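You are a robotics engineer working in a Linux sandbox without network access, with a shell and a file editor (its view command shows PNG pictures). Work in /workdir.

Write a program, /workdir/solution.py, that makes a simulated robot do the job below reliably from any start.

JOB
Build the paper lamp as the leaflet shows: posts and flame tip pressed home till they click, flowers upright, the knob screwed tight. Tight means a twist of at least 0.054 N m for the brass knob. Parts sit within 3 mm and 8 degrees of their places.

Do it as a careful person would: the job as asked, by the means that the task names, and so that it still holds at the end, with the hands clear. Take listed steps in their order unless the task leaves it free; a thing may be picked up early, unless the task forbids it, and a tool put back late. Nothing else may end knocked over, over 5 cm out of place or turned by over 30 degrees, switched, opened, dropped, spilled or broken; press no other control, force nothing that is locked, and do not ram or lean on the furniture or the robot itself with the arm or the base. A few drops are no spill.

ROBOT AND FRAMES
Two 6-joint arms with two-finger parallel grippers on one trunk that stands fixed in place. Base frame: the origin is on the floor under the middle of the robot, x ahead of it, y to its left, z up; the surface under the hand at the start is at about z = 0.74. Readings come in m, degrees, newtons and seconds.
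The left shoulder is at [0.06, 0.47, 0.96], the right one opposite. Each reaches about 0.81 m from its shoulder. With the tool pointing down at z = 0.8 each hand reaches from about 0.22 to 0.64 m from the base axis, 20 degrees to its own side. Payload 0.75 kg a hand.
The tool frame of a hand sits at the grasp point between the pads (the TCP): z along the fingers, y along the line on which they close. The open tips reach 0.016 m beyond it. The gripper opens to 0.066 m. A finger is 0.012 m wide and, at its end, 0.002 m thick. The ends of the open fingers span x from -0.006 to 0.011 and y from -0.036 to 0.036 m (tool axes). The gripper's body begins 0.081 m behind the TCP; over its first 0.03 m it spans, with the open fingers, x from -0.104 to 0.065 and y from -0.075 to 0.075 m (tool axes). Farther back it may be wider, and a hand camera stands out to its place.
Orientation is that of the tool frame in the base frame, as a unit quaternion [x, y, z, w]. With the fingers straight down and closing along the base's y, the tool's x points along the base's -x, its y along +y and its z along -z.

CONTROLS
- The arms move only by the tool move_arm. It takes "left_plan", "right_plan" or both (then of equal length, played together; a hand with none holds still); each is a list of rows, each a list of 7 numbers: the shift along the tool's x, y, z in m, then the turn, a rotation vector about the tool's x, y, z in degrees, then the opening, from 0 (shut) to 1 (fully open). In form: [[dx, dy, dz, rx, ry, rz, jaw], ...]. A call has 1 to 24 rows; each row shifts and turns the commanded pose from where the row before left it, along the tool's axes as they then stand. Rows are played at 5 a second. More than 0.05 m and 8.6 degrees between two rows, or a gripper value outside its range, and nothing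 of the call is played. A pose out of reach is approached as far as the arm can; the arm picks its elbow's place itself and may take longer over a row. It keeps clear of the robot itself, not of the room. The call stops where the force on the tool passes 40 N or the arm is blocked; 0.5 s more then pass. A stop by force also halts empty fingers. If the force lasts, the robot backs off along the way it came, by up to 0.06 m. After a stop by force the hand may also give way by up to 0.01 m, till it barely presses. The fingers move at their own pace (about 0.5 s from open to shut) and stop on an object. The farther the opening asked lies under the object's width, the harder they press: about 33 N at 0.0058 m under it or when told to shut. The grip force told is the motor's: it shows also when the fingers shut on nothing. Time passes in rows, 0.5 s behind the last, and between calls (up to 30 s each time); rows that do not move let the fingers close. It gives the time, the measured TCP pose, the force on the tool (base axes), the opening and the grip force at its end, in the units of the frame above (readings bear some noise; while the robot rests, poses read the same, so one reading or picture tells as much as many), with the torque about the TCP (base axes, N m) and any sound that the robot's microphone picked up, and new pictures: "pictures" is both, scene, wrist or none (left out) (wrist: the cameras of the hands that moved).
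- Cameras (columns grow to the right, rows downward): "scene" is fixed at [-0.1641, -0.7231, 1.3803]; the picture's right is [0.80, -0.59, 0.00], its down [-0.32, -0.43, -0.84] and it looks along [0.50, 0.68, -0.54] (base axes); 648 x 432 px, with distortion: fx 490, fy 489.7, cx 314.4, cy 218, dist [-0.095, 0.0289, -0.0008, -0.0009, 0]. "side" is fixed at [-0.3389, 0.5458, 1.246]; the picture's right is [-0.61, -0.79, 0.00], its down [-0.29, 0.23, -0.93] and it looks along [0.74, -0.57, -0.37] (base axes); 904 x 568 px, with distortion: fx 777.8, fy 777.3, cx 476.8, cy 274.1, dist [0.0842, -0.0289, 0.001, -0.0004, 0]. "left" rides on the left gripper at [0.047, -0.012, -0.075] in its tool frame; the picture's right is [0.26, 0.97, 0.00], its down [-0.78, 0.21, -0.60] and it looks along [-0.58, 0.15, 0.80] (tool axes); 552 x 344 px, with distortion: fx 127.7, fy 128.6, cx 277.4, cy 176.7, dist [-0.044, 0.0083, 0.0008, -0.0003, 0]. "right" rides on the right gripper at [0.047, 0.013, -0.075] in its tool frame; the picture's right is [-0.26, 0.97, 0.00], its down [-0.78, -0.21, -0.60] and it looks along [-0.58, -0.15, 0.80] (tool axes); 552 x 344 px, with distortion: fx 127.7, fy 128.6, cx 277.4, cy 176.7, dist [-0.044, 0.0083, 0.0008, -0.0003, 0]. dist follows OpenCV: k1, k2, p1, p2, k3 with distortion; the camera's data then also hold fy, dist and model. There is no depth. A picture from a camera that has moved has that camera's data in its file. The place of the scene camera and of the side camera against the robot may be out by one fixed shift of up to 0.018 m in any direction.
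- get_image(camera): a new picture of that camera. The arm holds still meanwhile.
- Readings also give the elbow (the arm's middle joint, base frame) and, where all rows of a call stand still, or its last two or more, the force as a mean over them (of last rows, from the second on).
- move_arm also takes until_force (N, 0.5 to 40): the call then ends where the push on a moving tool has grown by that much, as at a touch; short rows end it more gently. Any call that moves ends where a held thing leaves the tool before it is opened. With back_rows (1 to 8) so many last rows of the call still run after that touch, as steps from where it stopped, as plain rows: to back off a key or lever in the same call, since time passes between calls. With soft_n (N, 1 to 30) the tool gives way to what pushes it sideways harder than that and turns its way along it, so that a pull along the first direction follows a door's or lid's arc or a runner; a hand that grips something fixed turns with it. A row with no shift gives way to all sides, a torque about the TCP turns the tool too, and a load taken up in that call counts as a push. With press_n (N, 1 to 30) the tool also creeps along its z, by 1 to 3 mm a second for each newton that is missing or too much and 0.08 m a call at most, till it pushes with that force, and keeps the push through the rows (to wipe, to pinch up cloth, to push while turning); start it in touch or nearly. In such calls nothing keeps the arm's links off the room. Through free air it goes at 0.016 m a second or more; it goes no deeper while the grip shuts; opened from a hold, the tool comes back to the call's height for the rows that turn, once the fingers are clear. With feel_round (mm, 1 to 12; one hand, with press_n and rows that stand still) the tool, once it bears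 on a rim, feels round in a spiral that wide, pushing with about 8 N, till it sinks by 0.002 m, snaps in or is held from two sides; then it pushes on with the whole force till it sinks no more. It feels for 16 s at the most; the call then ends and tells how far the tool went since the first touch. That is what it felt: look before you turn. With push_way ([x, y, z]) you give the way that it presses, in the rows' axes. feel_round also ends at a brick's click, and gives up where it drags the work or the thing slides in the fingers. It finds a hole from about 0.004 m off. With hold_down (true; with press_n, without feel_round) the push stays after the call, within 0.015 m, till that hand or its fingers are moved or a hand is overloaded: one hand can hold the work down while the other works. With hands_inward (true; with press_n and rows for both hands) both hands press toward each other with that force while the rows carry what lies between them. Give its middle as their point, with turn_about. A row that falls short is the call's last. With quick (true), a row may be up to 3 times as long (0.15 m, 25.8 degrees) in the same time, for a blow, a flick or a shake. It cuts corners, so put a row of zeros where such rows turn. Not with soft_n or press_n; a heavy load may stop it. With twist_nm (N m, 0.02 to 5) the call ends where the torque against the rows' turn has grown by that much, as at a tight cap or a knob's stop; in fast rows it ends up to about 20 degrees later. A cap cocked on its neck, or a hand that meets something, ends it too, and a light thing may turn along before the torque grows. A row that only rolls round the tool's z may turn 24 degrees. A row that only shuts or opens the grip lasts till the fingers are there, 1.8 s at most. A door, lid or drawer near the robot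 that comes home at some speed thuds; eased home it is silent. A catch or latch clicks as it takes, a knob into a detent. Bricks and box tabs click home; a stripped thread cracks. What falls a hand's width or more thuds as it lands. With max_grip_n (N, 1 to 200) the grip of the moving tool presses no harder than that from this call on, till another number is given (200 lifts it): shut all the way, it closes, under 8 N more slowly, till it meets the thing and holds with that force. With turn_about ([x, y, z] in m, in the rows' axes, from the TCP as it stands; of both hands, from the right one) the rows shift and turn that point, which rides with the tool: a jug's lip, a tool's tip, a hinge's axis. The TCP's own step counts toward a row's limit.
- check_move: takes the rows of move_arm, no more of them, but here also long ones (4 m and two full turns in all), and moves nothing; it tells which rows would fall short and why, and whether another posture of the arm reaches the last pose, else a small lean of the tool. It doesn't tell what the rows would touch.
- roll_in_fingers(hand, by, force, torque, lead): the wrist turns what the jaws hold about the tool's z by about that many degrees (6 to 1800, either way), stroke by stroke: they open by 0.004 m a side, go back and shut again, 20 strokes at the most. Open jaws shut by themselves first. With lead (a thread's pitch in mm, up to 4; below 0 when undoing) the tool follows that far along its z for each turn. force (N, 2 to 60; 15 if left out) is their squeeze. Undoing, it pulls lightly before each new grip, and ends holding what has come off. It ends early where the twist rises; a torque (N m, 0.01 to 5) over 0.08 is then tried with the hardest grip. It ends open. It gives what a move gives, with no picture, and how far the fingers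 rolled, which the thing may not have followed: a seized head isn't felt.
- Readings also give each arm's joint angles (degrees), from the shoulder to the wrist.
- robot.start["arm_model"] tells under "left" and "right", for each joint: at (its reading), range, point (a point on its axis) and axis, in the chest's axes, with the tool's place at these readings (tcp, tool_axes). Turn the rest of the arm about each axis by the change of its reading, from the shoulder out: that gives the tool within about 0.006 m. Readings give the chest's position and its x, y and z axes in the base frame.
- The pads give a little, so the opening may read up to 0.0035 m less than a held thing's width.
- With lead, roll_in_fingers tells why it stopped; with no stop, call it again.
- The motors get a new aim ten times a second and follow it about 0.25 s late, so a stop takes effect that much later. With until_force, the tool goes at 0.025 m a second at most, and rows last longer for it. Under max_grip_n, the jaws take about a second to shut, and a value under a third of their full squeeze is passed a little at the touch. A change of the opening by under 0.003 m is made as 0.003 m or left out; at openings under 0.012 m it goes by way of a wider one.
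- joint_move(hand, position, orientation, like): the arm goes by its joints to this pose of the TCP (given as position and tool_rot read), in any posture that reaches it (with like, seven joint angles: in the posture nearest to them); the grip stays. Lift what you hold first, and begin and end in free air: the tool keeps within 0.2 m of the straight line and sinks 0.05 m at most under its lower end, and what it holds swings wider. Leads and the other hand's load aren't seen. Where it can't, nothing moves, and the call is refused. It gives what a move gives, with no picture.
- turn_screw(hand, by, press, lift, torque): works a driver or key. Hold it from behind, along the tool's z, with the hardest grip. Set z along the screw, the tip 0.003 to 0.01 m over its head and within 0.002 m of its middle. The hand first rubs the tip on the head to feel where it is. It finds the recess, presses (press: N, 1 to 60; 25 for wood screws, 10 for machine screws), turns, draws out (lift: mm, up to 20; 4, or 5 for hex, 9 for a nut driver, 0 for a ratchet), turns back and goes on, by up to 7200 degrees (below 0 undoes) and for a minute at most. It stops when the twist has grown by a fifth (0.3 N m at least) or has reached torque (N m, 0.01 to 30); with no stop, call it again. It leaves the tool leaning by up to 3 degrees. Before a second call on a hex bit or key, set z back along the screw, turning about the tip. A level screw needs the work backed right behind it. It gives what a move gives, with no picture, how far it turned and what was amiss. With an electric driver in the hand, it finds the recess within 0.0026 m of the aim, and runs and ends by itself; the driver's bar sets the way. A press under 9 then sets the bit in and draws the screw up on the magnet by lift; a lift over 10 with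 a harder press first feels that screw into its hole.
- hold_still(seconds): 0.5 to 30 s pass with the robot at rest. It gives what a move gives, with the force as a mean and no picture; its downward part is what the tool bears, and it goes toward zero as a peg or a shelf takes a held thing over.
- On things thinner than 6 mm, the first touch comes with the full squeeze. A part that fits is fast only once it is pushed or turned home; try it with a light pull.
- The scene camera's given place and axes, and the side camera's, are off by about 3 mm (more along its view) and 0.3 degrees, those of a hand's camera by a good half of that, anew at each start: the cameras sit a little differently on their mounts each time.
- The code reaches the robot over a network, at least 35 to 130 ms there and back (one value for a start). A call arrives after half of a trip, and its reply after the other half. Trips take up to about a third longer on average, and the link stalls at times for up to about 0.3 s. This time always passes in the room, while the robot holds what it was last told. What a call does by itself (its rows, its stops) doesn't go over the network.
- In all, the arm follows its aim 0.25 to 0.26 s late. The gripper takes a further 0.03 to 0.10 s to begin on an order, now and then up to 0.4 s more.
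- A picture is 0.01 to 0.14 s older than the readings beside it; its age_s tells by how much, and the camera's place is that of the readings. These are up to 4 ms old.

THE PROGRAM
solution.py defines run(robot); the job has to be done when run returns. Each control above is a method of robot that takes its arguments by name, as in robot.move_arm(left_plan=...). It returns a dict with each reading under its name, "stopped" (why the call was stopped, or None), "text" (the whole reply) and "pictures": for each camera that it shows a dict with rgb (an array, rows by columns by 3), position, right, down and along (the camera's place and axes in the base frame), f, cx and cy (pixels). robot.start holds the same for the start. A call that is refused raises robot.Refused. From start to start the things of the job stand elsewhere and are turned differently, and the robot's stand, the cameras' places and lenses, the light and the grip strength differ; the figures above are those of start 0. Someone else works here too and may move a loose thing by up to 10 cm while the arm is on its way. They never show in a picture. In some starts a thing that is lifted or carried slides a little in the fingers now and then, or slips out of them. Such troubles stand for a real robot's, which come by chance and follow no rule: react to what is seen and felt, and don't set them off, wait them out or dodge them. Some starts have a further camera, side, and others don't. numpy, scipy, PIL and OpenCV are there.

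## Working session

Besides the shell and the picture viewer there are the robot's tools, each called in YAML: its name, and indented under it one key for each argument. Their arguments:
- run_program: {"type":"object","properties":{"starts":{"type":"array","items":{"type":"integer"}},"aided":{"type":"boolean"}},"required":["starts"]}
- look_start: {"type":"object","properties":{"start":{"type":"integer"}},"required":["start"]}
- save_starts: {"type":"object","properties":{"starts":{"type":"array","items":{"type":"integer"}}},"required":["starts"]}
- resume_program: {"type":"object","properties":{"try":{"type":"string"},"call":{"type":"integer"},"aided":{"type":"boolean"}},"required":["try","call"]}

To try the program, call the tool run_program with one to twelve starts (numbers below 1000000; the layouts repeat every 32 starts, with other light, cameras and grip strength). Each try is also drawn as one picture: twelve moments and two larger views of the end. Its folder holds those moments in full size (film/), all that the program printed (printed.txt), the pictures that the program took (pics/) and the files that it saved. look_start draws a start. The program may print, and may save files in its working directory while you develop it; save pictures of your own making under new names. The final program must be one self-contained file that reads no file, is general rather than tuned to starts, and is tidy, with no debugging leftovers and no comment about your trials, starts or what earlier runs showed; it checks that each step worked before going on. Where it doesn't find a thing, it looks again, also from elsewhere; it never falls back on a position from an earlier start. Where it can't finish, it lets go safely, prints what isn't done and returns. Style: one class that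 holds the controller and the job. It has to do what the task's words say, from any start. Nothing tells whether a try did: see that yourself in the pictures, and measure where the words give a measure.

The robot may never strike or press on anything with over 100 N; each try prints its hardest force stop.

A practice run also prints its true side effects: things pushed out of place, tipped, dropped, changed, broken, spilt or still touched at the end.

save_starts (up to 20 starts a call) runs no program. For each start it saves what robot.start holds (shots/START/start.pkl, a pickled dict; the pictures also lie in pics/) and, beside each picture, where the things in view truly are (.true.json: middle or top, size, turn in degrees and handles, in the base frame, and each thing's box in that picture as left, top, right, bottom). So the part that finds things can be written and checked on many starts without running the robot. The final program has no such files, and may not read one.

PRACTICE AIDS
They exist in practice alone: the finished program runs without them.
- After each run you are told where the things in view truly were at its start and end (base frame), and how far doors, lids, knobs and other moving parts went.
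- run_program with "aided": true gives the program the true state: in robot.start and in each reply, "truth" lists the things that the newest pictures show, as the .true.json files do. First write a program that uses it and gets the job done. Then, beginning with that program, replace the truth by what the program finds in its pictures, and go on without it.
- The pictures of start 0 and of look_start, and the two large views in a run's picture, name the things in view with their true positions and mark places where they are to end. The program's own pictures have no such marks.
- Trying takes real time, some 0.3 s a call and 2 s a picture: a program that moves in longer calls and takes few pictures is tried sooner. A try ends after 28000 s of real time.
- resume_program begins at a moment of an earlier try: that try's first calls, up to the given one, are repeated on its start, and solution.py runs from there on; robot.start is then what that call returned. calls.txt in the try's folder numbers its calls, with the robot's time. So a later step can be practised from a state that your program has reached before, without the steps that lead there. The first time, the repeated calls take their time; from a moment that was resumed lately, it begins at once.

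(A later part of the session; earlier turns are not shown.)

```bash
cd /workdir && wc -l src/*.py && cat src/80_handle.py
```

```text
    51 src/10_head.py
   123 src/20_geom.py
   149 src/30_camera.py
   243 src/40_shape.py
    80 src/50_parts.py
   115 src/55_find.py
    50 src/57_holds.py
   286 src/60_arm.py
   109 src/70_see.py
   371 src/80_handle.py
   377 src/82_insert.py
   204 src/85_job.py
    11 src/90_run.py
  2169 total

    # Finding parts.

    def nearest_arm(self, point):
        return min(self.arms, key=lambda arm: self.span(arm, point) + (arm.held is not None))

    @staticmethod
    def span(arm, point):
        return norm((point - SHOULDER[arm.side] - arm.errors[12:])[:2])

    def close_views(self, point, count=2, span=0.13):
        arm, views = self.nearest_arm(point), []
        self.make_room(arm)
        for _ in range(count):
            view = self.inspect(arm, point, span, views)
            views += [view] if view else []
        return views

    def make_room(self, arm):
        if self.other(arm).held is None:
            self.park(self.other(arm))

    def confirm(self, thing):
        """Looks closely where a part is thought to lie; True, and its pose made exact, where it is there."""
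        size = norm(thing.shape.high - thing.shape.low)
        views = self.close_views(middle_of(thing), 2, 0.11 + 0.4 * size)
        if not views:
            return False
        fit = fit_part(views, thing, 0.003, 8 if size < 0.1 else 2)
        if fit.quality * fit.contrast < 0.3 or fit.quality < 0.6:
            near = [each for each in sightings(views, thing, 2)
                    if norm(apply(each.pose, thing.shape.middle) - middle_of(thing)) < 0.05]
            fit = max([fit, *near], key=lambda each: each.quality * each.contrast)
        note("confirm", thing.name, fit.quality, fit.contrast, 1e3 * (fit.pose[:3, 3] - thing.pose[:3, 3]))
        if fit.quality < 0.52 or fit.contrast < 0.2:
            return False
        thing.pose, thing.sure = fit.pose, True
        return True

    def search(self, near):
        """Ever more views: round a point, then over the whole board, from near and from farther off."""
        if near is not None:
            yield self.close_views([*near[:2], MAT_Z], 3, 0.2)
        for span, arm in itertools.product((0.2, 0.27), [arm for arm in self.arms if arm.held is None]):
            self.make_room(arm)
            views = []
            for point in SURVEY[arm.side]:
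                views += filter(None, [self.inspect(arm, [*point, MAT_Z], span, views[-1:])])
            yield views

    def find(self, thing):
        """Makes sure of where a loose part lies."""
        if thing.pose is not None and self.confirm(thing):
            return
        near, thing.pose = None if thing.pose is None else middle_of(thing), None
        for views in self.search(near):
            for fit in sightings(views, thing)[:2]:
                note("sighting", thing.name, fit.quality, fit.contrast, 1e3 * apply(fit.pose, thing.shape.middle))
                thing.pose = fit.pose
                if fit.quality * fit.contrast > 0.12 and self.confirm(thing):
                    return
                thing.pose = None
        raise Stuck("the %s is not to be found" % thing.name)

    # Planning how to take and place.

    def stance(self, arm, thing, way, place, grasp, rise, ignore=()):
        """The easiest way for an arm to have this hold on a part at a place, with room to come, go and rise."""
        found = []
        for spin in way.spins:
            tool = place @ spin @ grasp
            path = []
            for each in (shifted(tool, Z * rise), tool, tool @ pose(-Z * 0.04)):
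                q = self.solve(arm, each)
                if q is None or self.comfort(q) < 2:
                    break
                path.append(q)
            else:
                ease = min(self.comfort(q) for q in path)
                found.append(Record(cost=max(0, 22 - ease) ** 2 / 200 + 0.1 * (abs(path[1][5]) + abs(path[1][3])),
                                    arm=arm, way=way, spin=spin, grasp=grasp, path=path))
        best = None
        for each in sorted(found, key=lambda each: each.cost):
            if best is None or each.cost < best.cost:
                gap = self.clearance(arm, each.path, way.opening, [thing, *ignore], alone=True).min()
                each.cost += max(0, 0.006 - gap) * 150
                if gap > 0 and (best is None or each.cost < best.cost):
                    best = each
        return best

    def stances(self, thing, way, place, rise, ignore=()):
        """The stances of both arms for each hold, best first."""
        found = []
        for arm, (dislike, grasp) in itertools.product(self.arms, way.holds):
            stance = self.stance(arm, thing, way, place, grasp, rise, ignore)
            if stance:
                stance.cost += dislike / 2
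                found.append(stance)
        return sorted(found, key=lambda each: each.cost)

    @staticmethod
    def best(choices, thing):
        if not choices:
            raise Stuck("the %s is out of reach" % thing.name)
        return choices[0]

    @staticmethod
    def pair(takes, places):
        """The best stances in which one arm both takes a part and places it, or None."""
        pairs = [Record(cost=take.cost + place.cost, take=take, place=place) for take in takes for place in places
                 if take.arm is place.arm and take.grasp is place.grasp]
        return min(pairs, key=lambda each: each.cost, default=None)

    def at_seat(self, thing, seat):
        way = HANDLING[kind_of(thing)]
        return self.stances(thing, way, shifted(self.lamp[0].pose @ seat, Z * way.free), way.rim + 0.02 - way.free)

    def at_rest(self, thing, ways=HANDLING):
        way = ways.get(kind_of(thing))
        return self.stances(thing, way, thing.pose, way.lift) if way else []

    def route(self, thing, seat):
        """The best way to bring a part to its seat, with one hand or from hand to hand, or None."""
        places = self.at_seat(thing, seat)
        routes = [self.pair(self.at_rest(thing), places)]
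        for take in self.at_rest(thing, PASSING):
            routes += [Record(cost=take.cost + place.cost + 0.7, take=take, place=place)
                       for place in places if place.arm is not take.arm]
        return min(filter(None, routes), key=lambda each: each.cost, default=None)

    @staticmethod
    def gap_round(thing, place, others):
        """The gap that a part at this place would leave to the others."""
        points = apply(place, thing.shape.skin)
        return min(distance(other.shape, apply(inverse(other.pose), points)).min()
                   for other in others if other.pose is not None and other is not thing)

    def free_places(self, thing, rests=None):
        """Poses in which a part can be put down on the mat, clear of all else, the nearest first."""
        spots = [np.array([x, y]) for x in (-0.115, -0.065, -0.005) for y in np.arange(-0.39, 0.4, 0.06)]
        for spot in sorted(spots, key=lambda spot: norm(spot - middle_of(thing)[:2])):
            for rest in rests or LOOKS[kind_of(thing)].steady:
                place = resting(thing.shape, rest, spot)
                if self.gap_round(thing, place, [self.board, *self.things]) > 0.02:
                    yield place

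    def takes(self, thing):
        return self.at_rest(thing)[:4] + self.at_rest(thing, ENDWISE)

    def stopover(self, thing, takes, places):
        """A way to take a part to a free place, or None; if possible one that leads on to one of the placing stances."""
        def there(stances):
            return list(filter(None, (self.stance(each.arm, thing, each.way, place, each.grasp, each.way.lift)
                                      for each in stances)))

        best = None
        for count, place in enumerate(self.free_places(thing) if takes and places else []):
            second = self.pair(there(places[:3]), places)
            onward = second.cost if second else 10 + 30 * self.span(places[0].arm, place[:3, 3])
            first = self.pair(takes, there(takes)) if best is None or onward < best.total else None
            if first and (best is None or onward + first.place.cost < best.total):
                best = Record(**vars(first), goal=place, onward=onward, total=onward + first.place.cost)
            if best and best.total < 1.3 + 0.006 * count:
                break
        return best

    # Taking and letting go.

    def take(self, thing, stance, freedom=None, pivot=None):
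        """Grips a part, after a last look at it from just above."""
        arm, way = stance.arm, stance.way
        arm.way = way
        self.set_opening(arm, way.opening)
        self.travel(arm, stance.path[2])
        view, fast = self.look(arm), self.built_in(thing)
        if fast:
            self.see_lamp([view])
        if freedom is None:
            small = norm(thing.shape.high - thing.shape.low) < 0.1
            freedom, pivot = leeway((0.003, 0.003, 0.0005), 1.5 if small else 0.4, 7 if small else 2), middle_of(thing)
        fit = fit_edges([view], [thing], freedom, pivot)
        note("take", thing.name, fit.quality, fit.count, 1e3 * (apply(fit.pose, thing.shape.middle) - middle_of(thing)))
        thing.sure = False
        if fit.quality > 0.45:
            thing.pose = fit.pose
        elif not fast:
            raise Stuck("the %s is not where it was" % thing.name)
        tool = thing.pose @ stance.spin @ stance.grasp
        self.glide(arm, tool @ pose(-Z * 0.015))
        self.glide(arm, tool, 0.008)
        self.settle(arm, tool, 0.0015, 3, (0, 0, 0.012))
        self.set_opening(arm, 0.0)
        note("gripped", arm.width, arm.squeeze, 1e3 * twist_between(tool, self.tool(arm))[:3])
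        if not way.width - 0.0045 < arm.width < way.width + 0.003 or arm.width < 0.0004:
            self.let_go(arm)
            raise Stuck("the fingers did not get hold of the %s" % thing.name)
        thing.pose = thing.pose @ stance.spin
        grip = inverse(self.tool(arm)) @ thing.pose
        grip[1, 3] -= apply(grip, apply(stance.grasp, (0.004, 0, 0.012)))[1]
        arm.held, arm.grip, arm.taken, arm.gauge = thing, grip, grip, arm.width
        self.expect_load(arm)

    @staticmethod
    def expect_load(arm):
        slope = jacobian(arm.side, arm.q, SHOULDER[arm.side]) @ (jacobian(arm.side, arm.q)[2] / STIFFNESS)
        arm.doubt = arm.doubt + np.outer(slope, slope) * 0.5 ** 2

    def rise(self, arm, height):
        self.glide(arm, shifted(self.tool(arm), Z * height), 0.012)

    def relax(self, arm):
        self.follow(arm, [arm.q], free=False)

    def let_go(self, arm):
        """Opens the fingers and draws them back."""
        self.relax(arm)
        arm.held = None
        self.set_opening(arm, arm.way.opening, max_grip_n=200)
        self.expect_load(arm)
        self.glide(arm, self.tool(arm) @ pose(-Z * 0.04), 0.012)

    def see_slide(self, arm, view):
        """Measures how far the held part has slid and swung between the pads, in a view of the other hand's camera."""
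        tool, fits = self.tool(arm), []
        pads, freedom = apply(tool, PADS), leeway((0.003, 0, 0.003), (0, 3), 0, tool[:3, :3])
        for swing in (0, 10, -10, 20, -20, 30, -30, 40, -40):
            guess = tool @ pose(PADS, turn(Y * rad(swing))) @ pose(-PADS) @ arm.taken
            fits.append(fit_edges([view], [copy_at(arm.held, guess)], freedom, pads))
            if fits[-1].quality > 0.8:
                break
        best = max(fits, key=lambda fit: fit.quality * fit.count)
        note("swing", best.quality, best.count, (twist_between(np.eye(4), inverse(tool @ arm.taken) @ best.pose) * [1e3, 0, 1e3, 0, 57.3, 0])[::2])
        if best.quality > 0.55 and abs(unit(view.pose[:3, 3] - middle_of(arm.held)) @ tool[:3, 1]) > 0.4:
            arm.taken = inverse(tool) @ best.pose

    def see_grip(self, arm, views):
        """Measures how the held part sits in the fingers: as it was taken, unless it has clearly slid."""
        thing, tool = arm.held, self.tool(arm)
        thing.pose, pads = tool @ arm.taken, apply(tool, PADS)
        slack = len(views)
        near = fit_edges(views, [thing], slack * leeway((0.0004, 0.0003, 0.0004), (0.4, 0.6), 0.4, tool[:3, :3]), pads)
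        wide = near if near.quality > 0.75 else fit_edges(
            views, [thing], leeway((0.003, 0.0005, 0.003), (1, 4), 1, tool[:3, :3]), pads)
        slid = wide.quality > max(0.5, near.quality + 0.22)
        fit = wide if slid else near
        note("grip", near.quality, wide.quality, "SLID" * slid, 1e3 * (inverse(thing.pose) @ fit.pose)[:3, 3])
        arm.grip = inverse(tool) @ fit.pose if fit.quality > 0.35 else arm.taken
        arm.taken = arm.grip if slid or len(views) > 1 else arm.taken
        self.carry_along(arm)
        return fit

    def lift_clear(self, arm):
        for _ in range(8):
            if self.clearance(arm, [arm.q])[0] < 0.008:
                self.rise(arm, 0.02)

    def pick_up(self, thing, stance):
        self.make_room(stance.arm)
        self.take(thing, stance)
        self.rise(stance.arm, stance.way.lift)
        if self.gap_round(thing, thing.pose, self.lamp) < 0.003:
            self.lift_clear(stance.arm)
        self.see_grip(stance.arm, [self.look(stance.arm)])

    def show(self, giver):
        """Holds a part upright in front of the robot, where the other hand's camera sees how it sits in the fingers."""
        thing, taker = giver.held, self.other(giver)
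        meeting = pose(giver.errors[12:] + [0.27, 0, 0.94], turn(Z * MIRROR[giver.side] * np.pi / 2))
        self.park(taker)
        self.travel(giver, self.through(giver, [meeting @ inverse(giver.grip)])[0])
        views = [self.look(giver)]
        self.set_opening(taker, FULL_OPENING)
        views += filter(None, [self.inspect(taker, apply(thing.pose, Z * 0.09), 0.15, (), thing.pose[:3, 1])])
        if len(views) > 1:
            self.see_slide(giver, views[1])
        self.see_grip(giver, views)

    def hand_over(self, giver, choices):
        """The other hand takes the part from the far side, with the first of these ways and holds that has room."""
        thing, taker, spin = giver.held, self.other(giver), pose((0, 0, 0), turn(Z * np.pi))
        self.show(giver)
        stances, giver.held = [], None
        try:
            for way, grasp in choices:
                path = [self.solve(taker, thing.pose @ spin @ grasp @ pose(-Z * back)) for back in (0, 0.02, 0.04)]
                if all(q is not None for q in path) and self.clearance(taker, path, way.opening, [thing]).min() > 0.002:
                    stances.append(Record(arm=taker, way=way, spin=spin, grasp=grasp, path=path))
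            freedom = leeway((0.0007, 0.003, 0.0007), (1, 0.3), 2, thing.pose[:3, :3])
            self.take(thing, self.best(stances, thing), freedom, apply(self.tool(giver), PADS))
        finally:
            giver.held = None if taker.held else thing
        self.let_go(giver)
        self.park(giver)
        self.see_grip(taker, [self.look(taker)])

    def relay(self, thing, route):
        """Moves a part to another place on the mat."""
        note("relay", thing.name, 1e3 * route.goal[:3, 3], route.cost, route.onward)
        self.pick_up(thing, route.take)
        self.put_down(route.take.arm, route.goal @ route.place.spin)
        self.find(thing)

    def ways_out(self, thing):
        """Straight slides that take a part past all else to where it can be gripped, the shortest first."""
        others = [self.board, *self.things]
        for length, angle in itertools.product((0.04, 0.08, 0.12), rad(np.arange(0, 360, 15))):
            move = length * np.array([np.cos(angle), np.sin(angle), 0])
            gaps = [self.gap_round(thing, shifted(thing.pose, move * part), others) for part in np.linspace(0, 1, 9)]
            on_mat = (np.abs(middle_of(thing)[:2] + move[:2] - MAT_MIDDLE) < MAT_HALF - 0.02).all()
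            if on_mat and min(gaps) > min(gaps[0], 0.003) - 0.001 and gaps[-1] > 0.02:
                yield move

    def raking(self, thing, move):
        """The easiest way to set the shut fingertips behind a part, or else on it, and draw them along a move, or None."""
        way, skin, found = unit(move), apply(thing.pose, thing.shape.skin), []
        extent, top = ((middle_of(thing) - skin) @ way).max(), skin[:, 2].max()
        spots = [(extent + 0.008, MAT_Z + 0.004), (extent + 0.024, MAT_Z + 0.004), (0.7 * extent, top), (0.2 * extent, top)]
        for arm, azimuth, tilt, (back, height) in itertools.product(self.arms, range(-90, 91, 6), range(0, 61, 6), spots):
            tool = tool_pose([*(middle_of(thing) - way * back)[:2], height], azimuth, tilt) @ pose([-0.009, 0, -0.016])
            stroke = move + way * max(0, back - extent)
            tools = [shifted(tool, Z * 0.025)] + [shifted(tool, stroke * part) for part in np.linspace(0, 1, 7)]
            path = list(itertools.takewhile(lambda q: q is not None and self.comfort(q) > 2,
                                            (self.solve(arm, each) for each in tools)))
            if len(path) == len(tools):
                gap = min(self.clearance(arm, path[:1 + (height < top)], 0.0, alone=True).min(),
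                          self.clearance(arm, path, 0.0, [thing], alone=True).min())
                if gap > 0.0005:
                    cost = tilt / 200 + (height == top) - 200 * min(gap, 0.003) - 20 * min(back, extent)
                    found.append(Record(cost=cost, arm=arm, path=path, tools=tools, push=1.5 * (height == top)))
        return min(found, key=lambda each: each.cost, default=None)

    def rake(self, thing):
        """Draws a part out of a spot where no fingers fit round it."""
        moves = ((move, self.raking(thing, move)) for move in self.ways_out(thing))
        move, stroke = self.best(list(itertools.islice((each for each in moves if each[1]), 1)), thing)
        arm, tools = stroke.arm, stroke.tools
        note("rake", 1e3 * move, arm.side, stroke.cost)
        self.make_room(arm)
        self.set_opening(arm, 0.0)
        self.travel(arm, stroke.path[0])
        self.look(arm)
        self.glide(arm, shifted(tools[1], Z * 0.008), 0.004)
        self.settle(arm, shifted(tools[1], Z * 0.008), 0.0012)
        self.look(arm)
        for tool in tools[1::2]:
            self.glide(arm, tool, 0.004, push=-Z * stroke.push)
            note("raked", 1e3 * twist_between(tool, self.tool(arm))[:3])
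            self.look(arm)
        thing.pose, thing.sure = shifted(thing.pose, move), False
        self.rise(arm, 0.04)
        self.set_opening(arm, FULL_OPENING / 2)
        self.find(thing)

    def put_aside(self, arm):
        """Sets the held part down at the nearest free place that the hand can get to; a pane goes back into the rack."""
        thing = arm.held
        slots = [slot for slot in SLOTS if self.gap_round(thing, slot, self.things) > 0.01]
        for place in [*slots, *self.free_places(thing, [np.eye(3)])] if kind_of(thing) == "pane" else self.free_places(thing):
            stance = self.stance(arm, thing, arm.way, place, inverse(arm.grip), arm.way.lift)
            if stance:
                return self.put_down(arm, place @ stance.spin)
        raise Stuck("there is no place to put the %s down" % thing.name)

    def put_down(self, arm, place):
        """Sets the held part down gently."""
        self.travel(arm, self.through(arm, [shifted(place, Z * arm.way.lift) @ inverse(arm.grip)])[0])
        self.see_grip(arm, [self.look(arm)])
        self.glide(arm, shifted(place, Z * 0.008) @ inverse(arm.grip), 0.008)
        self.creep(arm, [shifted(place, Z * height) @ inverse(arm.grip) for height in np.linspace(0.008, -0.002, 5)], False)
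        self.let_go(arm)
```

```bash
cd /workdir && cat src/82_insert.py src/85_job.py src/90_run.py
```

```text
    # Putting parts into the lamp.

    def see_lamp(self, views, shift=0.0015):
        """Measures where the lamp stands."""
        base = self.lamp[0]
        self.move_lamp(pose([*base.pose[:2, 3], MAT_Z], turn(Z * heading(base.pose))))
        fit = fit_edges(views, self.lamp, leeway((shift, shift, 0.0004), 0.15, 500 * shift))
        note("lamp", fit.quality, fit.count, 1e3 * fit.pose[:3, 3], deg(heading(fit.pose)), fit.sigma)
        if fit.quality < 0.5 and shift < 0.006:
            return self.see_lamp(views, 0.006)
        base.sure = fit.quality > 0.45
        if not base.sure:
            raise Stuck("the lamp is not where it was")
        self.move_lamp(fit.pose)
        return self.see_lamp(views, 0.001) if shift > 0.004 else None

    def move_lamp(self, place):
        for thing in self.lamp:
            thing.pose = place @ thing.seat

    def offset(self, arm, seat):
        """How far the held part's origin is from its seat."""
        return arm.held.pose[:3, 3] - (self.lamp[0].pose @ seat)[:3, 3]

    def over(self, arm, seat, height, aside=(0, 0), lean=(0, 0, 0)):
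        """The tool pose that has the held part this far over its seat, leaning by a rotation vector."""
        return twisted(self.lamp[0].pose @ seat, np.r_[aside, height, lean]) @ inverse(arm.grip)

    def sight(self, arm, watched=False):
        """Measures the lamp and the held part, also through the other hand's camera where that watches."""
        views = [self.look(arm)]
        self.see_lamp(views)
        if watched:
            view = self.look(self.other(arm))
            fit = fit_edges([view], self.lamp, leeway(0.001, 0.2, 0.2), arm.held.pose[:3, 3])
            note("watcher", fit.quality, fit.count, 1e3 * fit.amount[:3] * 0.001)
            view.pose = inverse(fit.motion) @ view.pose if fit.quality > 0.4 else view.pose
            self.see_slide(arm, view)
            views.append(view)
        self.see_grip(arm, views)
        if norm(twist_between(arm.planned, arm.grip)[3:]) > rad(16):
            raise Stuck("the %s has swung round in the fingers" % arm.held.name)

    def height(self, arm, seat):
        return self.offset(arm, seat)[2]

    def lower(self, arm, seat, top, bottom, aside, lean, free):
        """Lowers the held part over its seat, from one height to another."""
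        heights = np.linspace(top, bottom, int((top - bottom) / 0.002) + 2)
        self.creep(arm, [self.over(arm, seat, height, aside, lean) for height in heights], free)
        note("lower", 1e3 * (self.offset(arm, seat) - [*aside, bottom]), self.reply[arm.side + "_contact_force"])

    def watch(self, arm, seat):
        """Brings the other hand's camera to where it sees the held part from the side; False where it has no room."""
        watcher, way = self.other(arm), arm.way
        lowest = self.through(arm, [self.over(arm, seat, way.rim - 0.005)])[0]
        point = apply(self.lamp[0].pose @ seat, Z * way.shown)
        self.set_opening(watcher, FULL_OPENING)
        for q in self.viewpoints(watcher, point, 0.12, (), self.tool(arm)[:3, 1]):
            if self.clearance(watcher, [q], beside=lowest)[0] > 0.02:
                self.travel(watcher, q)
                return True
        return False

    def enter(self, arm, seat, watched=False):
        """Finds the mouth of the seat: leaning, the part dips its lowest corner in and slides home along it."""
        way, outward = arm.way, (self.lamp[0].pose @ seat)[:3, 3] - SHOULDER[arm.side] - arm.errors[12:]
        corners = [self.lamp[0].pose[:3, :3] @ unit(np.array([*corner, 0])) for corner in CORNERS]
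        toward = max(corners, key=lambda corner: corner @ outward - sum(
            self.solve(arm, self.over(arm, seat, height, lean=np.cross(Z, corner) * rad(way.lean + 2))) is None
            for height in (0, way.rim + 0.012)))
        lean, clear = np.cross(Z, toward) * rad(way.lean), way.rim + 0.005
        for attempt in range(14):
            aside = self.random.normal(size=2) * min(attempt, 4) * 0.0003 - toward[:2] * way.lead
            self.lower(arm, seat, clear + 0.004, clear, aside, lean, True)
            self.sight(arm, watched)
            if norm(self.offset(arm, seat) - [*aside, clear]) > 0.005:
                continue
            self.lower(arm, seat, clear, way.rim - 0.003, aside, lean, False)
            for force in (0, 1, 2, 3):
                if not way.inside < self.height(arm, seat) < way.rim + 0.003:
                    break
                goal = self.over(arm, seat, way.rim - 0.004, aside + 1.6 * toward[:2] * way.lead, lean)
                self.glide(arm, goal, 0.002, push=force * (toward * way.lead * 400 - Z))
                note("slide", 1e3 * self.offset(arm, seat), self.reply[arm.side + "_contact_force"])
            self.sight(arm, watched)
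            if self.height(arm, seat) < way.inside or arm.held.clicked:
                return
            self.rise(arm, 0.008)
        raise Stuck("the %s does not find its seat" % arm.held.name)

    def plug(self, arm, seat):
        """Sets the flame on its peg until it gives under a light push; more than a small lift would raise the candle."""
        way, upright = arm.way, np.zeros(3)
        self.lower(arm, seat, way.rim + 0.009, way.rim + 0.005, (0, 0), upright, True)
        for attempt in range(8):
            self.sight(arm)
            aside = self.random.normal(size=2) * min(attempt, 3) * 0.0003
            self.lower(arm, seat, way.rim + 0.004, way.rim - 0.002, aside, upright, False)
            heights = [self.height(arm, seat)]
            for force in (4, 7, 9):
                self.push_down(arm, self.over(arm, seat, 0, aside), force)
                heights.append(self.height(arm, seat))
                if heights[-1] < way.inside or min(max(heights), way.rim) - heights[-1] > 0.0009 or arm.held.clicked:
                    return
            self.glide(arm, self.over(arm, seat, way.rim + 0.003), 0.002, free=False)
        raise Stuck("the flame does not find its peg")

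    def pane_over(self, arm, seat, corner, tilt, swing=0.0):
        """The tool pose that has a pane's near lower corner this far from its groove's mouth, the far one tilted up."""
        place = pose(PANE_CORNERS[0] + corner + Z * HANDLING["pane"].rim, turn(Z * rad(swing)) @ turn(-Y * rad(tilt)))
        return self.lamp[0].pose @ seat @ place @ pose(-PANE_CORNERS[0]) @ inverse(arm.grip)

    def pane_corners(self, arm, seat):
        """How far the held pane's lower corners are from the mouths of their grooves."""
        corners = apply(inverse(self.lamp[0].pose @ seat) @ arm.held.pose, PANE_CORNERS)
        return corners - PANE_CORNERS - Z * HANDLING["pane"].rim

    def hover(self, arm, seat, watched):
        """Holds the tilted pane over its near groove; True where the cameras then show it there."""
        self.creep(arm, [self.pane_over(arm, seat, Z * height, 5) for height in np.linspace(0.021, 0.015, 4)])
        self.sight(arm, watched)
        return norm(self.pane_corners(arm, seat)[0] - Z * 0.015) < 0.004

    def thread_near_corner(self, arm, seat, aim, spread):
        """Dips the tilted pane's near corner into its groove, and mends the aim; True where it sinks in."""
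        wanted = np.array([0.0006, self.random.normal() * spread, 0.0])
        heights = np.linspace(0.013, -0.003, 8)
        self.creep(arm, [self.pane_over(arm, seat, wanted + aim + Z * height, 5) for height in heights], False)
        near = self.pane_corners(arm, seat)[0]
        note("near", 1e3 * near, 1e3 * wanted[1], 1e3 * aim)
        aim[:2] = np.clip(aim - 0.3 * (near - wanted), -0.0012, 0.0012)[:2]
        return near[2] < -0.0012

    def thread_far_corner(self, arm, seat):
        """Levels the pane about its near corner; True where the far one has sunk into its groove as well."""
        for attempt in range(6):
            swing = self.random.normal() * min(attempt, 3) * 0.15
            self.glide(arm, self.pane_over(arm, seat, [0.0005, 0, -0.005], 5, swing), 0.003, free=False)
            if self.pane_corners(arm, seat)[0, 2] > -0.0025:
                return False
            tools = [self.pane_over(arm, seat, [-0.0005, 0, -0.005], tilt, swing) for tilt in np.linspace(5, 1, 6)]
            self.creep(arm, tools, False)
            note("far", 1e3 * self.pane_corners(arm, seat).ravel(), swing)
            if self.pane_corners(arm, seat)[1, 2] < -0.0018:
                return True
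        return False

    def seen_in_grooves(self, arm, seat, count, watched):
        """Whether the cameras show so many of the pane's lower corners in their grooves."""
        self.sight(arm, watched)
        corners = self.pane_corners(arm, seat)[:count]
        note("corners", 1e3 * corners.ravel())
        return (np.abs(corners[:, :2]) < 0.0024).all() and (corners[:, 2] < -0.001).all()

    def thread(self, arm, seat, watched):
        """Threads a pane into both grooves."""
        aim = np.zeros(3)
        for attempt in range(20):
            if (self.hover(arm, seat, watched) and self.thread_near_corner(arm, seat, aim, min(attempt, 4) * 0.00015)
                    and self.seen_in_grooves(arm, seat, 1, watched)
                    and self.thread_far_corner(arm, seat) and self.seen_in_grooves(arm, seat, 2, watched)):
                return
            self.glide(arm, shifted(self.tool(arm), Z * (0.021 - self.pane_corners(arm, seat)[:, 2].min())), 0.005, free=False)
        raise Stuck("the pane does not find its grooves")

    def let_down(self, arm, seat):
        """Lets a pane down its grooves, as far as the hand has room."""
        way = arm.way
        heights = np.arange(0.001, way.free + 0.001, 0.002)
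        path = self.through(arm, [self.over(arm, seat, height) for height in heights])
        last = min(heights[self.clearance(arm, path, way.opening, [arm.held]) > 0.002], default=way.free)
        for height in (0.12, 0.102, 0.07, 0.035, last):
            self.glide(arm, self.over(arm, seat, height), 0.005, free=False)
            note("down", 1e3 * self.offset(arm, seat), 1e3 * height)
            if self.height(arm, seat) > height + 0.006:
                raise Stuck("the pane jams in its grooves")

    def push_down(self, arm, goal, force):
        """Pushes with a force from where the hand is, straight over a tool pose."""
        self.follow(arm, self.through(arm, [shifted(goal, Z * (self.tool(arm)[2, 3] - goal[2, 3]))]), push=-Z * force)
        note("press", force, 1e3 * (self.tool(arm)[:3, 3] - goal[:3, 3]), self.reply[arm.side + "_contact_force"])

    def press(self, arm, goal, least, travel):
        """Pushes down toward a tool pose, ever harder, until it clicks or the hand slides off."""
        for force in range(least, 32, 3):
            self.push_down(arm, goal, force)
            miss = self.tool(arm)[:3, 3] - goal[:3, 3]
            if arm.held.clicked or miss[2] < -travel or norm(miss[:2]) > travel:
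                break
        self.relax(arm)

    def held_stance(self, arm, seat):
        """The stance in which an arm can put its part in as it holds it, or None."""
        way = HANDLING[kind_of(arm.held)]
        place, grasp = shifted(self.lamp[0].pose @ seat, Z * way.free), inverse(arm.grip)
        if arm.way is not way or distance(arm.held.shape, apply(grasp, PADS)) > 0.002:
            return None
        return self.stance(arm, arm.held, way, place, grasp, way.rim + 0.02 - way.free)

    def sits(self, arm, thing):
        """Looks at the part last put in, from several sides; False, and the part loose again, where it is not in its place."""
        way, views = HANDLING[kind_of(thing)], [self.look(arm)]
        spin, proud = 2 * (len(way.spins) < 5), way.rest if kind_of(thing) in PRESSING else 0
        self.lamp.pop()
        for _ in range(3):
            top = apply(self.lamp[0].pose @ thing.seat, Z * thing.shape.high[2])
            views += filter(None, [self.inspect(arm, top, 0.13, views, thing.pose[:3, 1])])
            self.see_lamp(views[-2:])
            thing.pose = self.lamp[0].pose @ shifted(thing.seat, Z * proud / 2)
            fit = fit_edges(views[-2:], [thing], leeway((0.001, 0.001, 0.004), 2, spin), middle_of(thing))
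            off = twist_between(self.lamp[0].pose @ thing.seat, fit.pose)
            note("misfit", thing.name, fit.quality, fit.count, 1e3 * off[:3], deg(off[3:]), fit.sigma)
            if fit.quality > 0.5 and norm(off[:2]) < 0.003 and off[2] < 0.0028 + proud and norm(off[3:]) < rad(6):
                self.adopt(thing, shifted(thing.seat, Z * np.clip(off[2], 0, proud)))
                return True
        guesses = [twisted(fit.pose, np.r_[0, 0, 0.003, rad(18) * np.cos(a), rad(18) * np.sin(a), 0]) for a in range(6)]
        fits = [fit_edges(views[-3:], [copy_at(thing, guess)], leeway(0.003, 8, spin), middle_of(thing)) for guess in guesses]
        fit = max([fit, *fits], key=lambda each: each.quality)
        note("askew", fit.quality, twist_between(thing.pose, fit.pose) * [1e3, 1e3, 1e3, 57, 57, 57])
        thing.pose, thing.sure = fit.pose, fit.quality > 0.6
        return False

    def adopt(self, thing, seat):
        """From now on the part moves with the lamp."""
        thing.seat = seat
        self.lamp.append(thing)
        self.move_lamp(self.lamp[0].pose)

    def put_in(self, stance, seat):
        """Puts the held part into its seat and lets go of it."""
        arm, way, seat = stance.arm, stance.way, seat @ stance.spin
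        thing, kind = arm.held, kind_of(arm.held)
        self.make_room(arm)
        self.travel(arm, stance.path[0])
        arm.planned = arm.grip
        self.sight(arm)
        watched = kind in PASSING and self.watch(arm, seat)
        if watched:
            self.sight(arm, True)
        if kind == "pane":
            self.thread(arm, seat, watched)
            self.make_room(arm)
            self.let_down(arm, seat)
        elif kind == "flame":
            self.plug(arm, seat)
        else:
            self.enter(arm, seat, watched)
            self.make_room(arm)
            self.glide(arm, self.over(arm, seat, way.rest - 0.001), 0.003, push=-Z * 1.0)
            note("in", 1e3 * self.offset(arm, seat))
        if kind in PRESSING and not thing.clicked:
            self.press(arm, self.over(arm, seat, 0), 10 if kind == "flame" else 4, 0.0035)
        if kind == "knob":
            self.start_thread(arm)
            seat = shifted(seat, Z * way.rest)
        self.adopt(thing, seat)
        self.let_go(arm)
        self.move_lamp(self.lamp[0].pose)

    def press_on_top(self, thing):
        """Pushes a post or the flame home from its top, where the fingers cannot slide."""
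        way = PRESSING[kind_of(thing)]
        stance = self.best(self.stances(thing, way, thing.pose, 0.01), thing)
        arm, seat = stance.arm, thing.seat
        self.make_room(arm)
        self.take(thing, stance, leeway((0.0005, 0.0005, 0.0007), 1.2, 0.5), thing.pose[:3, 3])
        self.press(arm, self.over(arm, seat @ stance.spin, 0), 4, 0.012)
< truncated lines 269-288 >
...fset(arm, seat)) > 0.005:
                    self.rise(arm, 0.012)
                    self.enter(arm, seat)
                    self.glide(arm, self.over(arm, seat, -0.001), 0.003, push=-Z * 1.0)
                elif norm(move) < 0.005:
                    break
                else:
                    step = unit(move) * min(norm(move) + 0.002, 0.02)
                    self.glide(arm, shifted(start, base.pose[:3, 3] * [1, 1, 0] + step), 0.003, push=2.5 * unit(move) - 3 * Z)
                    self.move_lamp(shifted(base.pose, (candle.pose[:3, 3] - before) * [1, 1, 0]))
                self.see_lamp([self.look(arm)], 0.003)
                note("drag", 1e3 * self.offset(arm, seat))
        finally:
            self.lamp = [base, candle, flame]
            self.move_lamp(base.pose)
        self.let_go(arm)
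        self.see_lamp([self.look(arm)])

    # Screwing the knob on.

    def sweep(self, arm, knob, place, grasp):
        """The turns about the knob's axis, clockwise in order, through which an arm can carry a hold on it."""
        turns = [np.eye(4)]
        for sign in (1, -1):
            last = self.solve(arm, place @ grasp)
            for angle in range(10, 81, 10):
                each = pose((0, 0, 0), turn(Z * sign * rad(angle)))
                q = self.solve(arm, place @ each @ grasp)
                if (q is None or last is None or self.comfort(q) < 8 or np.abs(q - last).max() > rad(35)
                        or self.clearance(arm, [q], HANDLING["knob"].opening, [knob], alone=True)[0] < 0.002):
                    break
                turns, last = [each, *turns] if sign > 0 else [*turns, each], q
        return turns

    def stroke(self, arm, tools, axis):
        """Turns the gripped knob, pressing lightly; gives the twist at the end, as read and from the wrist's lag."""
        self.follow(arm, self.through(arm, tools), push=-Z * 1.5)
        lever = self.tool(arm)[:3, 3] - axis
        moment = self.reply[arm.side + "_moment"] + np.cross(lever, self.reply[arm.side + "_contact_force"])
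        return moment[2], twist_between(tools[-1], self.tool(arm))[5] * STIFFNESS[5]

    def start_thread(self, arm):
        place, grasp = arm.held.pose, inverse(arm.grip)
        tools = [place @ each @ grasp for each in self.sweep(arm, arm.held, place, grasp) if heading(each) <= 0]
        self.stroke(arm, tools, place[:3, 3])

    def see_knob(self, arm, knob):
        """Measures the lamp, and how far the knob still stands over the lid."""
        view = self.look(arm)
        self.see_lamp([view])
        fit = fit_edges([view], [knob], leeway((0.0002, 0.0002, 0.0007), 0, 0))
        if fit.quality > 0.45:
            knob.seat = shifted(knob.seat, Z * (fit.pose[2, 3] - knob.pose[2, 3]))
            self.move_lamp(self.lamp[0].pose)
        note("knob", fit.quality, 1e3 * (knob.seat[2, 3] - SEATS["knob"][0][2, 3]))
        return knob.seat[2, 3] - SEATS["knob"][0][2, 3]

    def tighten(self, knob):
        """Screws the knob down stroke by stroke; the grip is so light that it slips before the lamp turns along."""
        way = HANDLING["knob"]
        choices = [(stance, self.sweep(stance.arm, knob, knob.pose @ stance.spin, stance.grasp))
                   for stance in self.stances(knob, way, knob.pose, 0.01)]
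        stance, turns = self.best(sorted(choices, key=lambda each: each[0].cost + 20 / len(each[1])), knob)
        arm, twists, step = stance.arm, self.twists, PITCH * (len(turns) - 1) / 36
        self.make_room(arm)
        arm.way = way
        self.set_opening(arm, way.opening)
        self.travel(arm, stance.path[2])
        self.see_knob(arm, knob)
        self.glide(arm, knob.pose @ stance.spin @ stance.grasp, 0.008)
        done = len(turns) - sum(heading(each) < 0 for each in turns)
        for _ in range(int(0.011 / max(step, 1e-4))):
            gap = self.see_knob(arm, knob)
            tools = [knob.pose @ stance.spin @ each @ stance.grasp for each in turns]
            self.follow(arm, self.through(arm, tools[:done][::-1]))
            self.settle(arm, tools[0], 0.0012, 3)
            self.set_opening(arm, 0.0, max_grip_n=SCREWING_GRIP)
            if abs(arm.width - way.width) > 0.004:
                raise Stuck("the fingers did not get hold of the knob")
            twists.append(self.stroke(arm, tools, knob.pose[:3, 3]))
            note("stroke", len(turns), *twists[-1], arm.squeeze, arm.width)
            self.relax(arm)
            self.set_opening(arm, way.opening, max_grip_n=200)
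            knob.seat, done = shifted(knob.seat, -Z * min(step, max(gap, 0))), len(turns)
            if len(twists) > 6 and gap < 0.0018:
                read, felt = (twists[-3:] - np.median(twists[:int(len(twists) * 0.6)], axis=0)).T
                if read.mean() > TIGHT and felt.min() > 1.6 * TIGHT:
                    print("The knob is tight, with about %.2f N m." % felt.mean())
                    return self.let_go(arm)
        raise Stuck("the knob does not get tight")

    # The job.

    def add(self, name, shape, place=None):
        self.things.append(make_thing(name, shape, place))
        return self.things[-1]

    def built_in(self, thing):
        return any(thing is part for part in self.lamp)

    def loose(self, kind):
        return [thing for thing in self.things if kind_of(thing) == kind and not self.built_in(thing)]

    def take_stock(self):
        """Calibrates both arms while they look over the board, and finds the parts."""
        self.find_board()
        base = self.add("base", BASE, pose(Z * MAT_Z))
        base.seat, base.sure, self.lamp = np.eye(4), True, [base]
        for count, (slot, bed) in enumerate(zip(SLOTS, BEDS), 1):
            self.add("pane %d" % count, PANE, slot).sure = True
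            self.add("post %d" % count, POST, bed).sure = True
        views = []
        for arm in (self.right, self.left):
            self.park(self.other(arm))
            views += self.calibrate(arm, SURVEY[arm.side])
        for name, shape in (("lid", LID), ("candle", CANDLE), ("flame", FLAME), ("knob", KNOB)):
            thing = self.add(name, shape)
            for fit in sightings(views, thing)[:1]:
                note("found", name, fit.quality, fit.contrast, 1e3 * apply(fit.pose, shape.middle))
                thing.pose = fit.pose
                for view in views:
                    view.blockers.append(make_thing(name, shape, fit.pose, 0.002))
        with contextlib.suppress(Stuck):
            self.see_lamp(views, 0.003)

    def site_cost(self, site):
        """How hard the rest of the lamp would be to build at a site."""
        place, cost = pose([*site, MAT_Z]), 0.0
        for kind, feeder in (("post", self.right), ("pane", self.left), ("lid", self.right)):
            way, thing = HANDLING[kind], self.loose(kind)[0]
            for seat in SEATS[kind]:
                stances = self.stances(thing, way, shifted(place @ seat, Z * way.free), way.rim + 0.02 - way.free, self.lamp)
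                cost += min([each.cost ** 2 + (each.arm is not feeder) * (0.4 if kind in PASSING else 9) for each in stances],
                            default=20)
        return cost

    def choose_site(self):
        """Where the lamp is best built: where it stands, unless the arms reach it badly there."""
        here = self.lamp[0].pose[:2, 3]
        sites = [here] + [np.array([x, y]) for x in (0, -0.045, -0.086) for y in (-0.033, 0, 0.033)]
        costs = [self.site_cost(site) + 2 * (site is not here) + 15 * norm(site - here) for site in sites]
        note("sites", np.array(costs))
        return sites[int(np.argmin(costs))]

    def prepare_site(self):
        """Draws the base within easy reach, and sees to it that the knob can still be had once the lamp stands."""
        site, base, knob = self.choose_site(), self.lamp[0], self.loose("knob")[0]
        here = base.pose[:2, 3]
        ghosts = [make_thing("lamp", FINISHED, shifted(base.pose, np.append(way * (site - here), 0))) for way in (1, 0.5, 0)]
        self.find(knob)
        for _ in range(3):
            takes = self.takes(knob)
            self.things += ghosts
            try:
                places = self.stances(knob, HANDLING["knob"], ghosts[0].pose @ SEATS["knob"][0], 0.03, ghosts[1:])
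                route = self.pair(self.at_rest(knob), places)
                if not places or (route and route.cost < 3 and self.gap_round(knob, knob.pose, ghosts) > 0.022):
                    break
                route = self.stopover(knob, takes, places)
            finally:
                del self.things[-len(ghosts):]
            if route:
                self.relay(knob, route)
            elif not takes:
                self.rake(knob)
        if norm(site - here) > 0.01:
            self.drag_lamp(site)

    def fetch(self, thing, seat):
        """Picks a part up, after moving it to a handier place where that is needed."""
        if not thing.sure:
            self.find(thing)
        route = self.route(thing, seat)
        for _ in range(3):
            detour = None if route and route.cost < 2.6 else self.stopover(thing, self.takes(thing), self.at_seat(thing, seat))
            if detour and (not route or route.cost > detour.onward + detour.take.cost / 2 + 0.8):
                self.relay(thing, detour)
            elif not route and kind_of(thing) not in PASSING:
                self.rake(thing)
            else:
                break
            route = self.route(thing, seat)
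        if not route:
            raise Stuck("the %s is out of reach" % thing.name)
        note("route", thing.name, route.cost, route.take.arm.side, route.place.arm.side,
             deg(np.arccos(-route.take.grasp[2, 2])), deg(np.arccos(-route.place.grasp[2, 2])))
        self.pick_up(thing, route.take)

    def get_ready(self, thing, seat):
        """Gets a part into a hand that can put it in; gives that hand's stance at the seat."""
        kind = kind_of(thing)
        for _ in range(5):
            arm = self.left if self.left.held is thing else self.right
            if arm.held is None:
                self.fetch(thing, seat)
                continue
            stance = self.held_stance(arm, seat)
            if stance:
                return stance
            if kind in PASSING:
                stances = self.at_seat(thing, seat)
                holds = [(each.way, each.grasp) for each in stances if each.arm is not arm and each.cost < stances[0].cost + 2]
                self.hand_over(arm, holds + [(PASSING[kind], grasp) for _, grasp in PASSING[kind].holds])
            else:
                self.put_aside(arm)
        raise Stuck("the %s cannot be held so that it goes in" % thing.name)

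    def install(self, thing, seat):
        """Takes a part from wherever it has got to into its seat, and makes it fast."""
        kind = kind_of(thing)
        if not self.built_in(thing):
            stance = self.get_ready(thing, seat)
            self.put_in(stance, seat)
            if not (thing.clicked and kind in PRESSING or self.sits(stance.arm, thing)):
                raise Stuck("the %s does not sit in its place" % thing.name)
        if kind in PRESSING:
            for _ in range(3):
                if not thing.clicked:
                    self.press_on_top(thing)
            if not thing.clicked:
                print("No click was heard from the %s, though it was pressed hard." % thing.name)
            thing.seat = shifted(thing.seat, Z * (seat[2, 3] - thing.seat[2, 3]))
            self.move_lamp(self.lamp[0].pose)
        if kind == "knob":
            self.tighten(thing)

    def next_part(self, kind, seat):
        """Of the like parts that are left, the one that is easiest to bring to a seat."""
        parts = self.loose(kind)
        if len(parts) == 1:
            return parts[0]
        routes = [self.route(part, seat) if part.sure else None for part in parts]
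        return parts[int(np.argmin([route.cost + 0.1 * k if route else np.inf for k, route in enumerate(routes)]))]

    def withdraw(self, arm):
        """Backs a hand away from what it is close to; one that holds a built-in part lets go first."""
        if self.emptied(arm):
            arm.held = None
        if arm.held is not None and not self.built_in(arm.held):
            self.lift_clear(arm)
        elif arm.held is not None or self.clearance(arm, [arm.q])[0] < 0.015:
            self.let_go(arm)
            self.move_lamp(self.lamp[0].pose)

    def persist(self, step, *arguments, tries=6):
        """Does a step, and after a mishap frees the hands, looks again and begins it anew."""
        for attempt in range(tries):
            try:
                if not self.lamp[0].sure:
                    self.find_lamp()
                return step(*arguments)
            except (Stuck, self.robot.Refused) as reason:
                print("Trouble: %s." % reason)
                note("TROUBLE", reason)
                for arm in self.arms:
                    with contextlib.suppress(Stuck, self.robot.Refused):
                        self.withdraw(arm)
                if attempt == tries - 1:
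                    raise Stuck(reason) from None

    def find_lamp(self):
        """Looks for the lamp where it stood, then wherever the base may show."""
        base = self.lamp[0]
        last = base.pose
        for views in self.search(middle_of(base)):
            for guess in [last] + [fit.pose for fit in sightings(views, base)[:2]]:
                angle = heading(last) + wrap(heading(guess) - heading(last), np.pi / 2)
                self.move_lamp(pose(guess[:3, 3], turn(Z * angle)))
                with contextlib.suppress(Stuck):
                    return self.see_lamp(views, 0.006)
            self.move_lamp(last)
        raise Stuck("the lamp is not to be found")

    def build(self):
        self.take_stock()
        for kind, seats in SEATS.items():
            if kind == "post":
                self.persist(self.prepare_site)
            for seat in seats:
                self.persist(self.install, self.next_part(kind, seat), seat)
                checkpoint(self, kind)

    def left_to_do(self):
        steps = [kind for kind, seats in SEATS.items() for _ in seats]
        return [*steps[max(len(self.lamp) - 1, 0):], "tightening the knob"]

    def finish(self):
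        """Puts down what is still held and takes both hands away."""
        for arm in self.arms:
            with contextlib.suppress(Stuck, self.robot.Refused):
                if arm.held is not None:
                    self.put_aside(arm)
            with contextlib.suppress(Stuck, self.robot.Refused):
                self.park(arm)


def run(robot):
    builder = LampBuilder(robot)
    try:
        builder.build()
        print("The lamp is built.")
    except (Stuck, robot.Refused) as reason:
        print("Not finished, because %s. Not done: %s." % (reason, ", ".join(builder.left_to_do())))
    finally:
        builder.finish()
```

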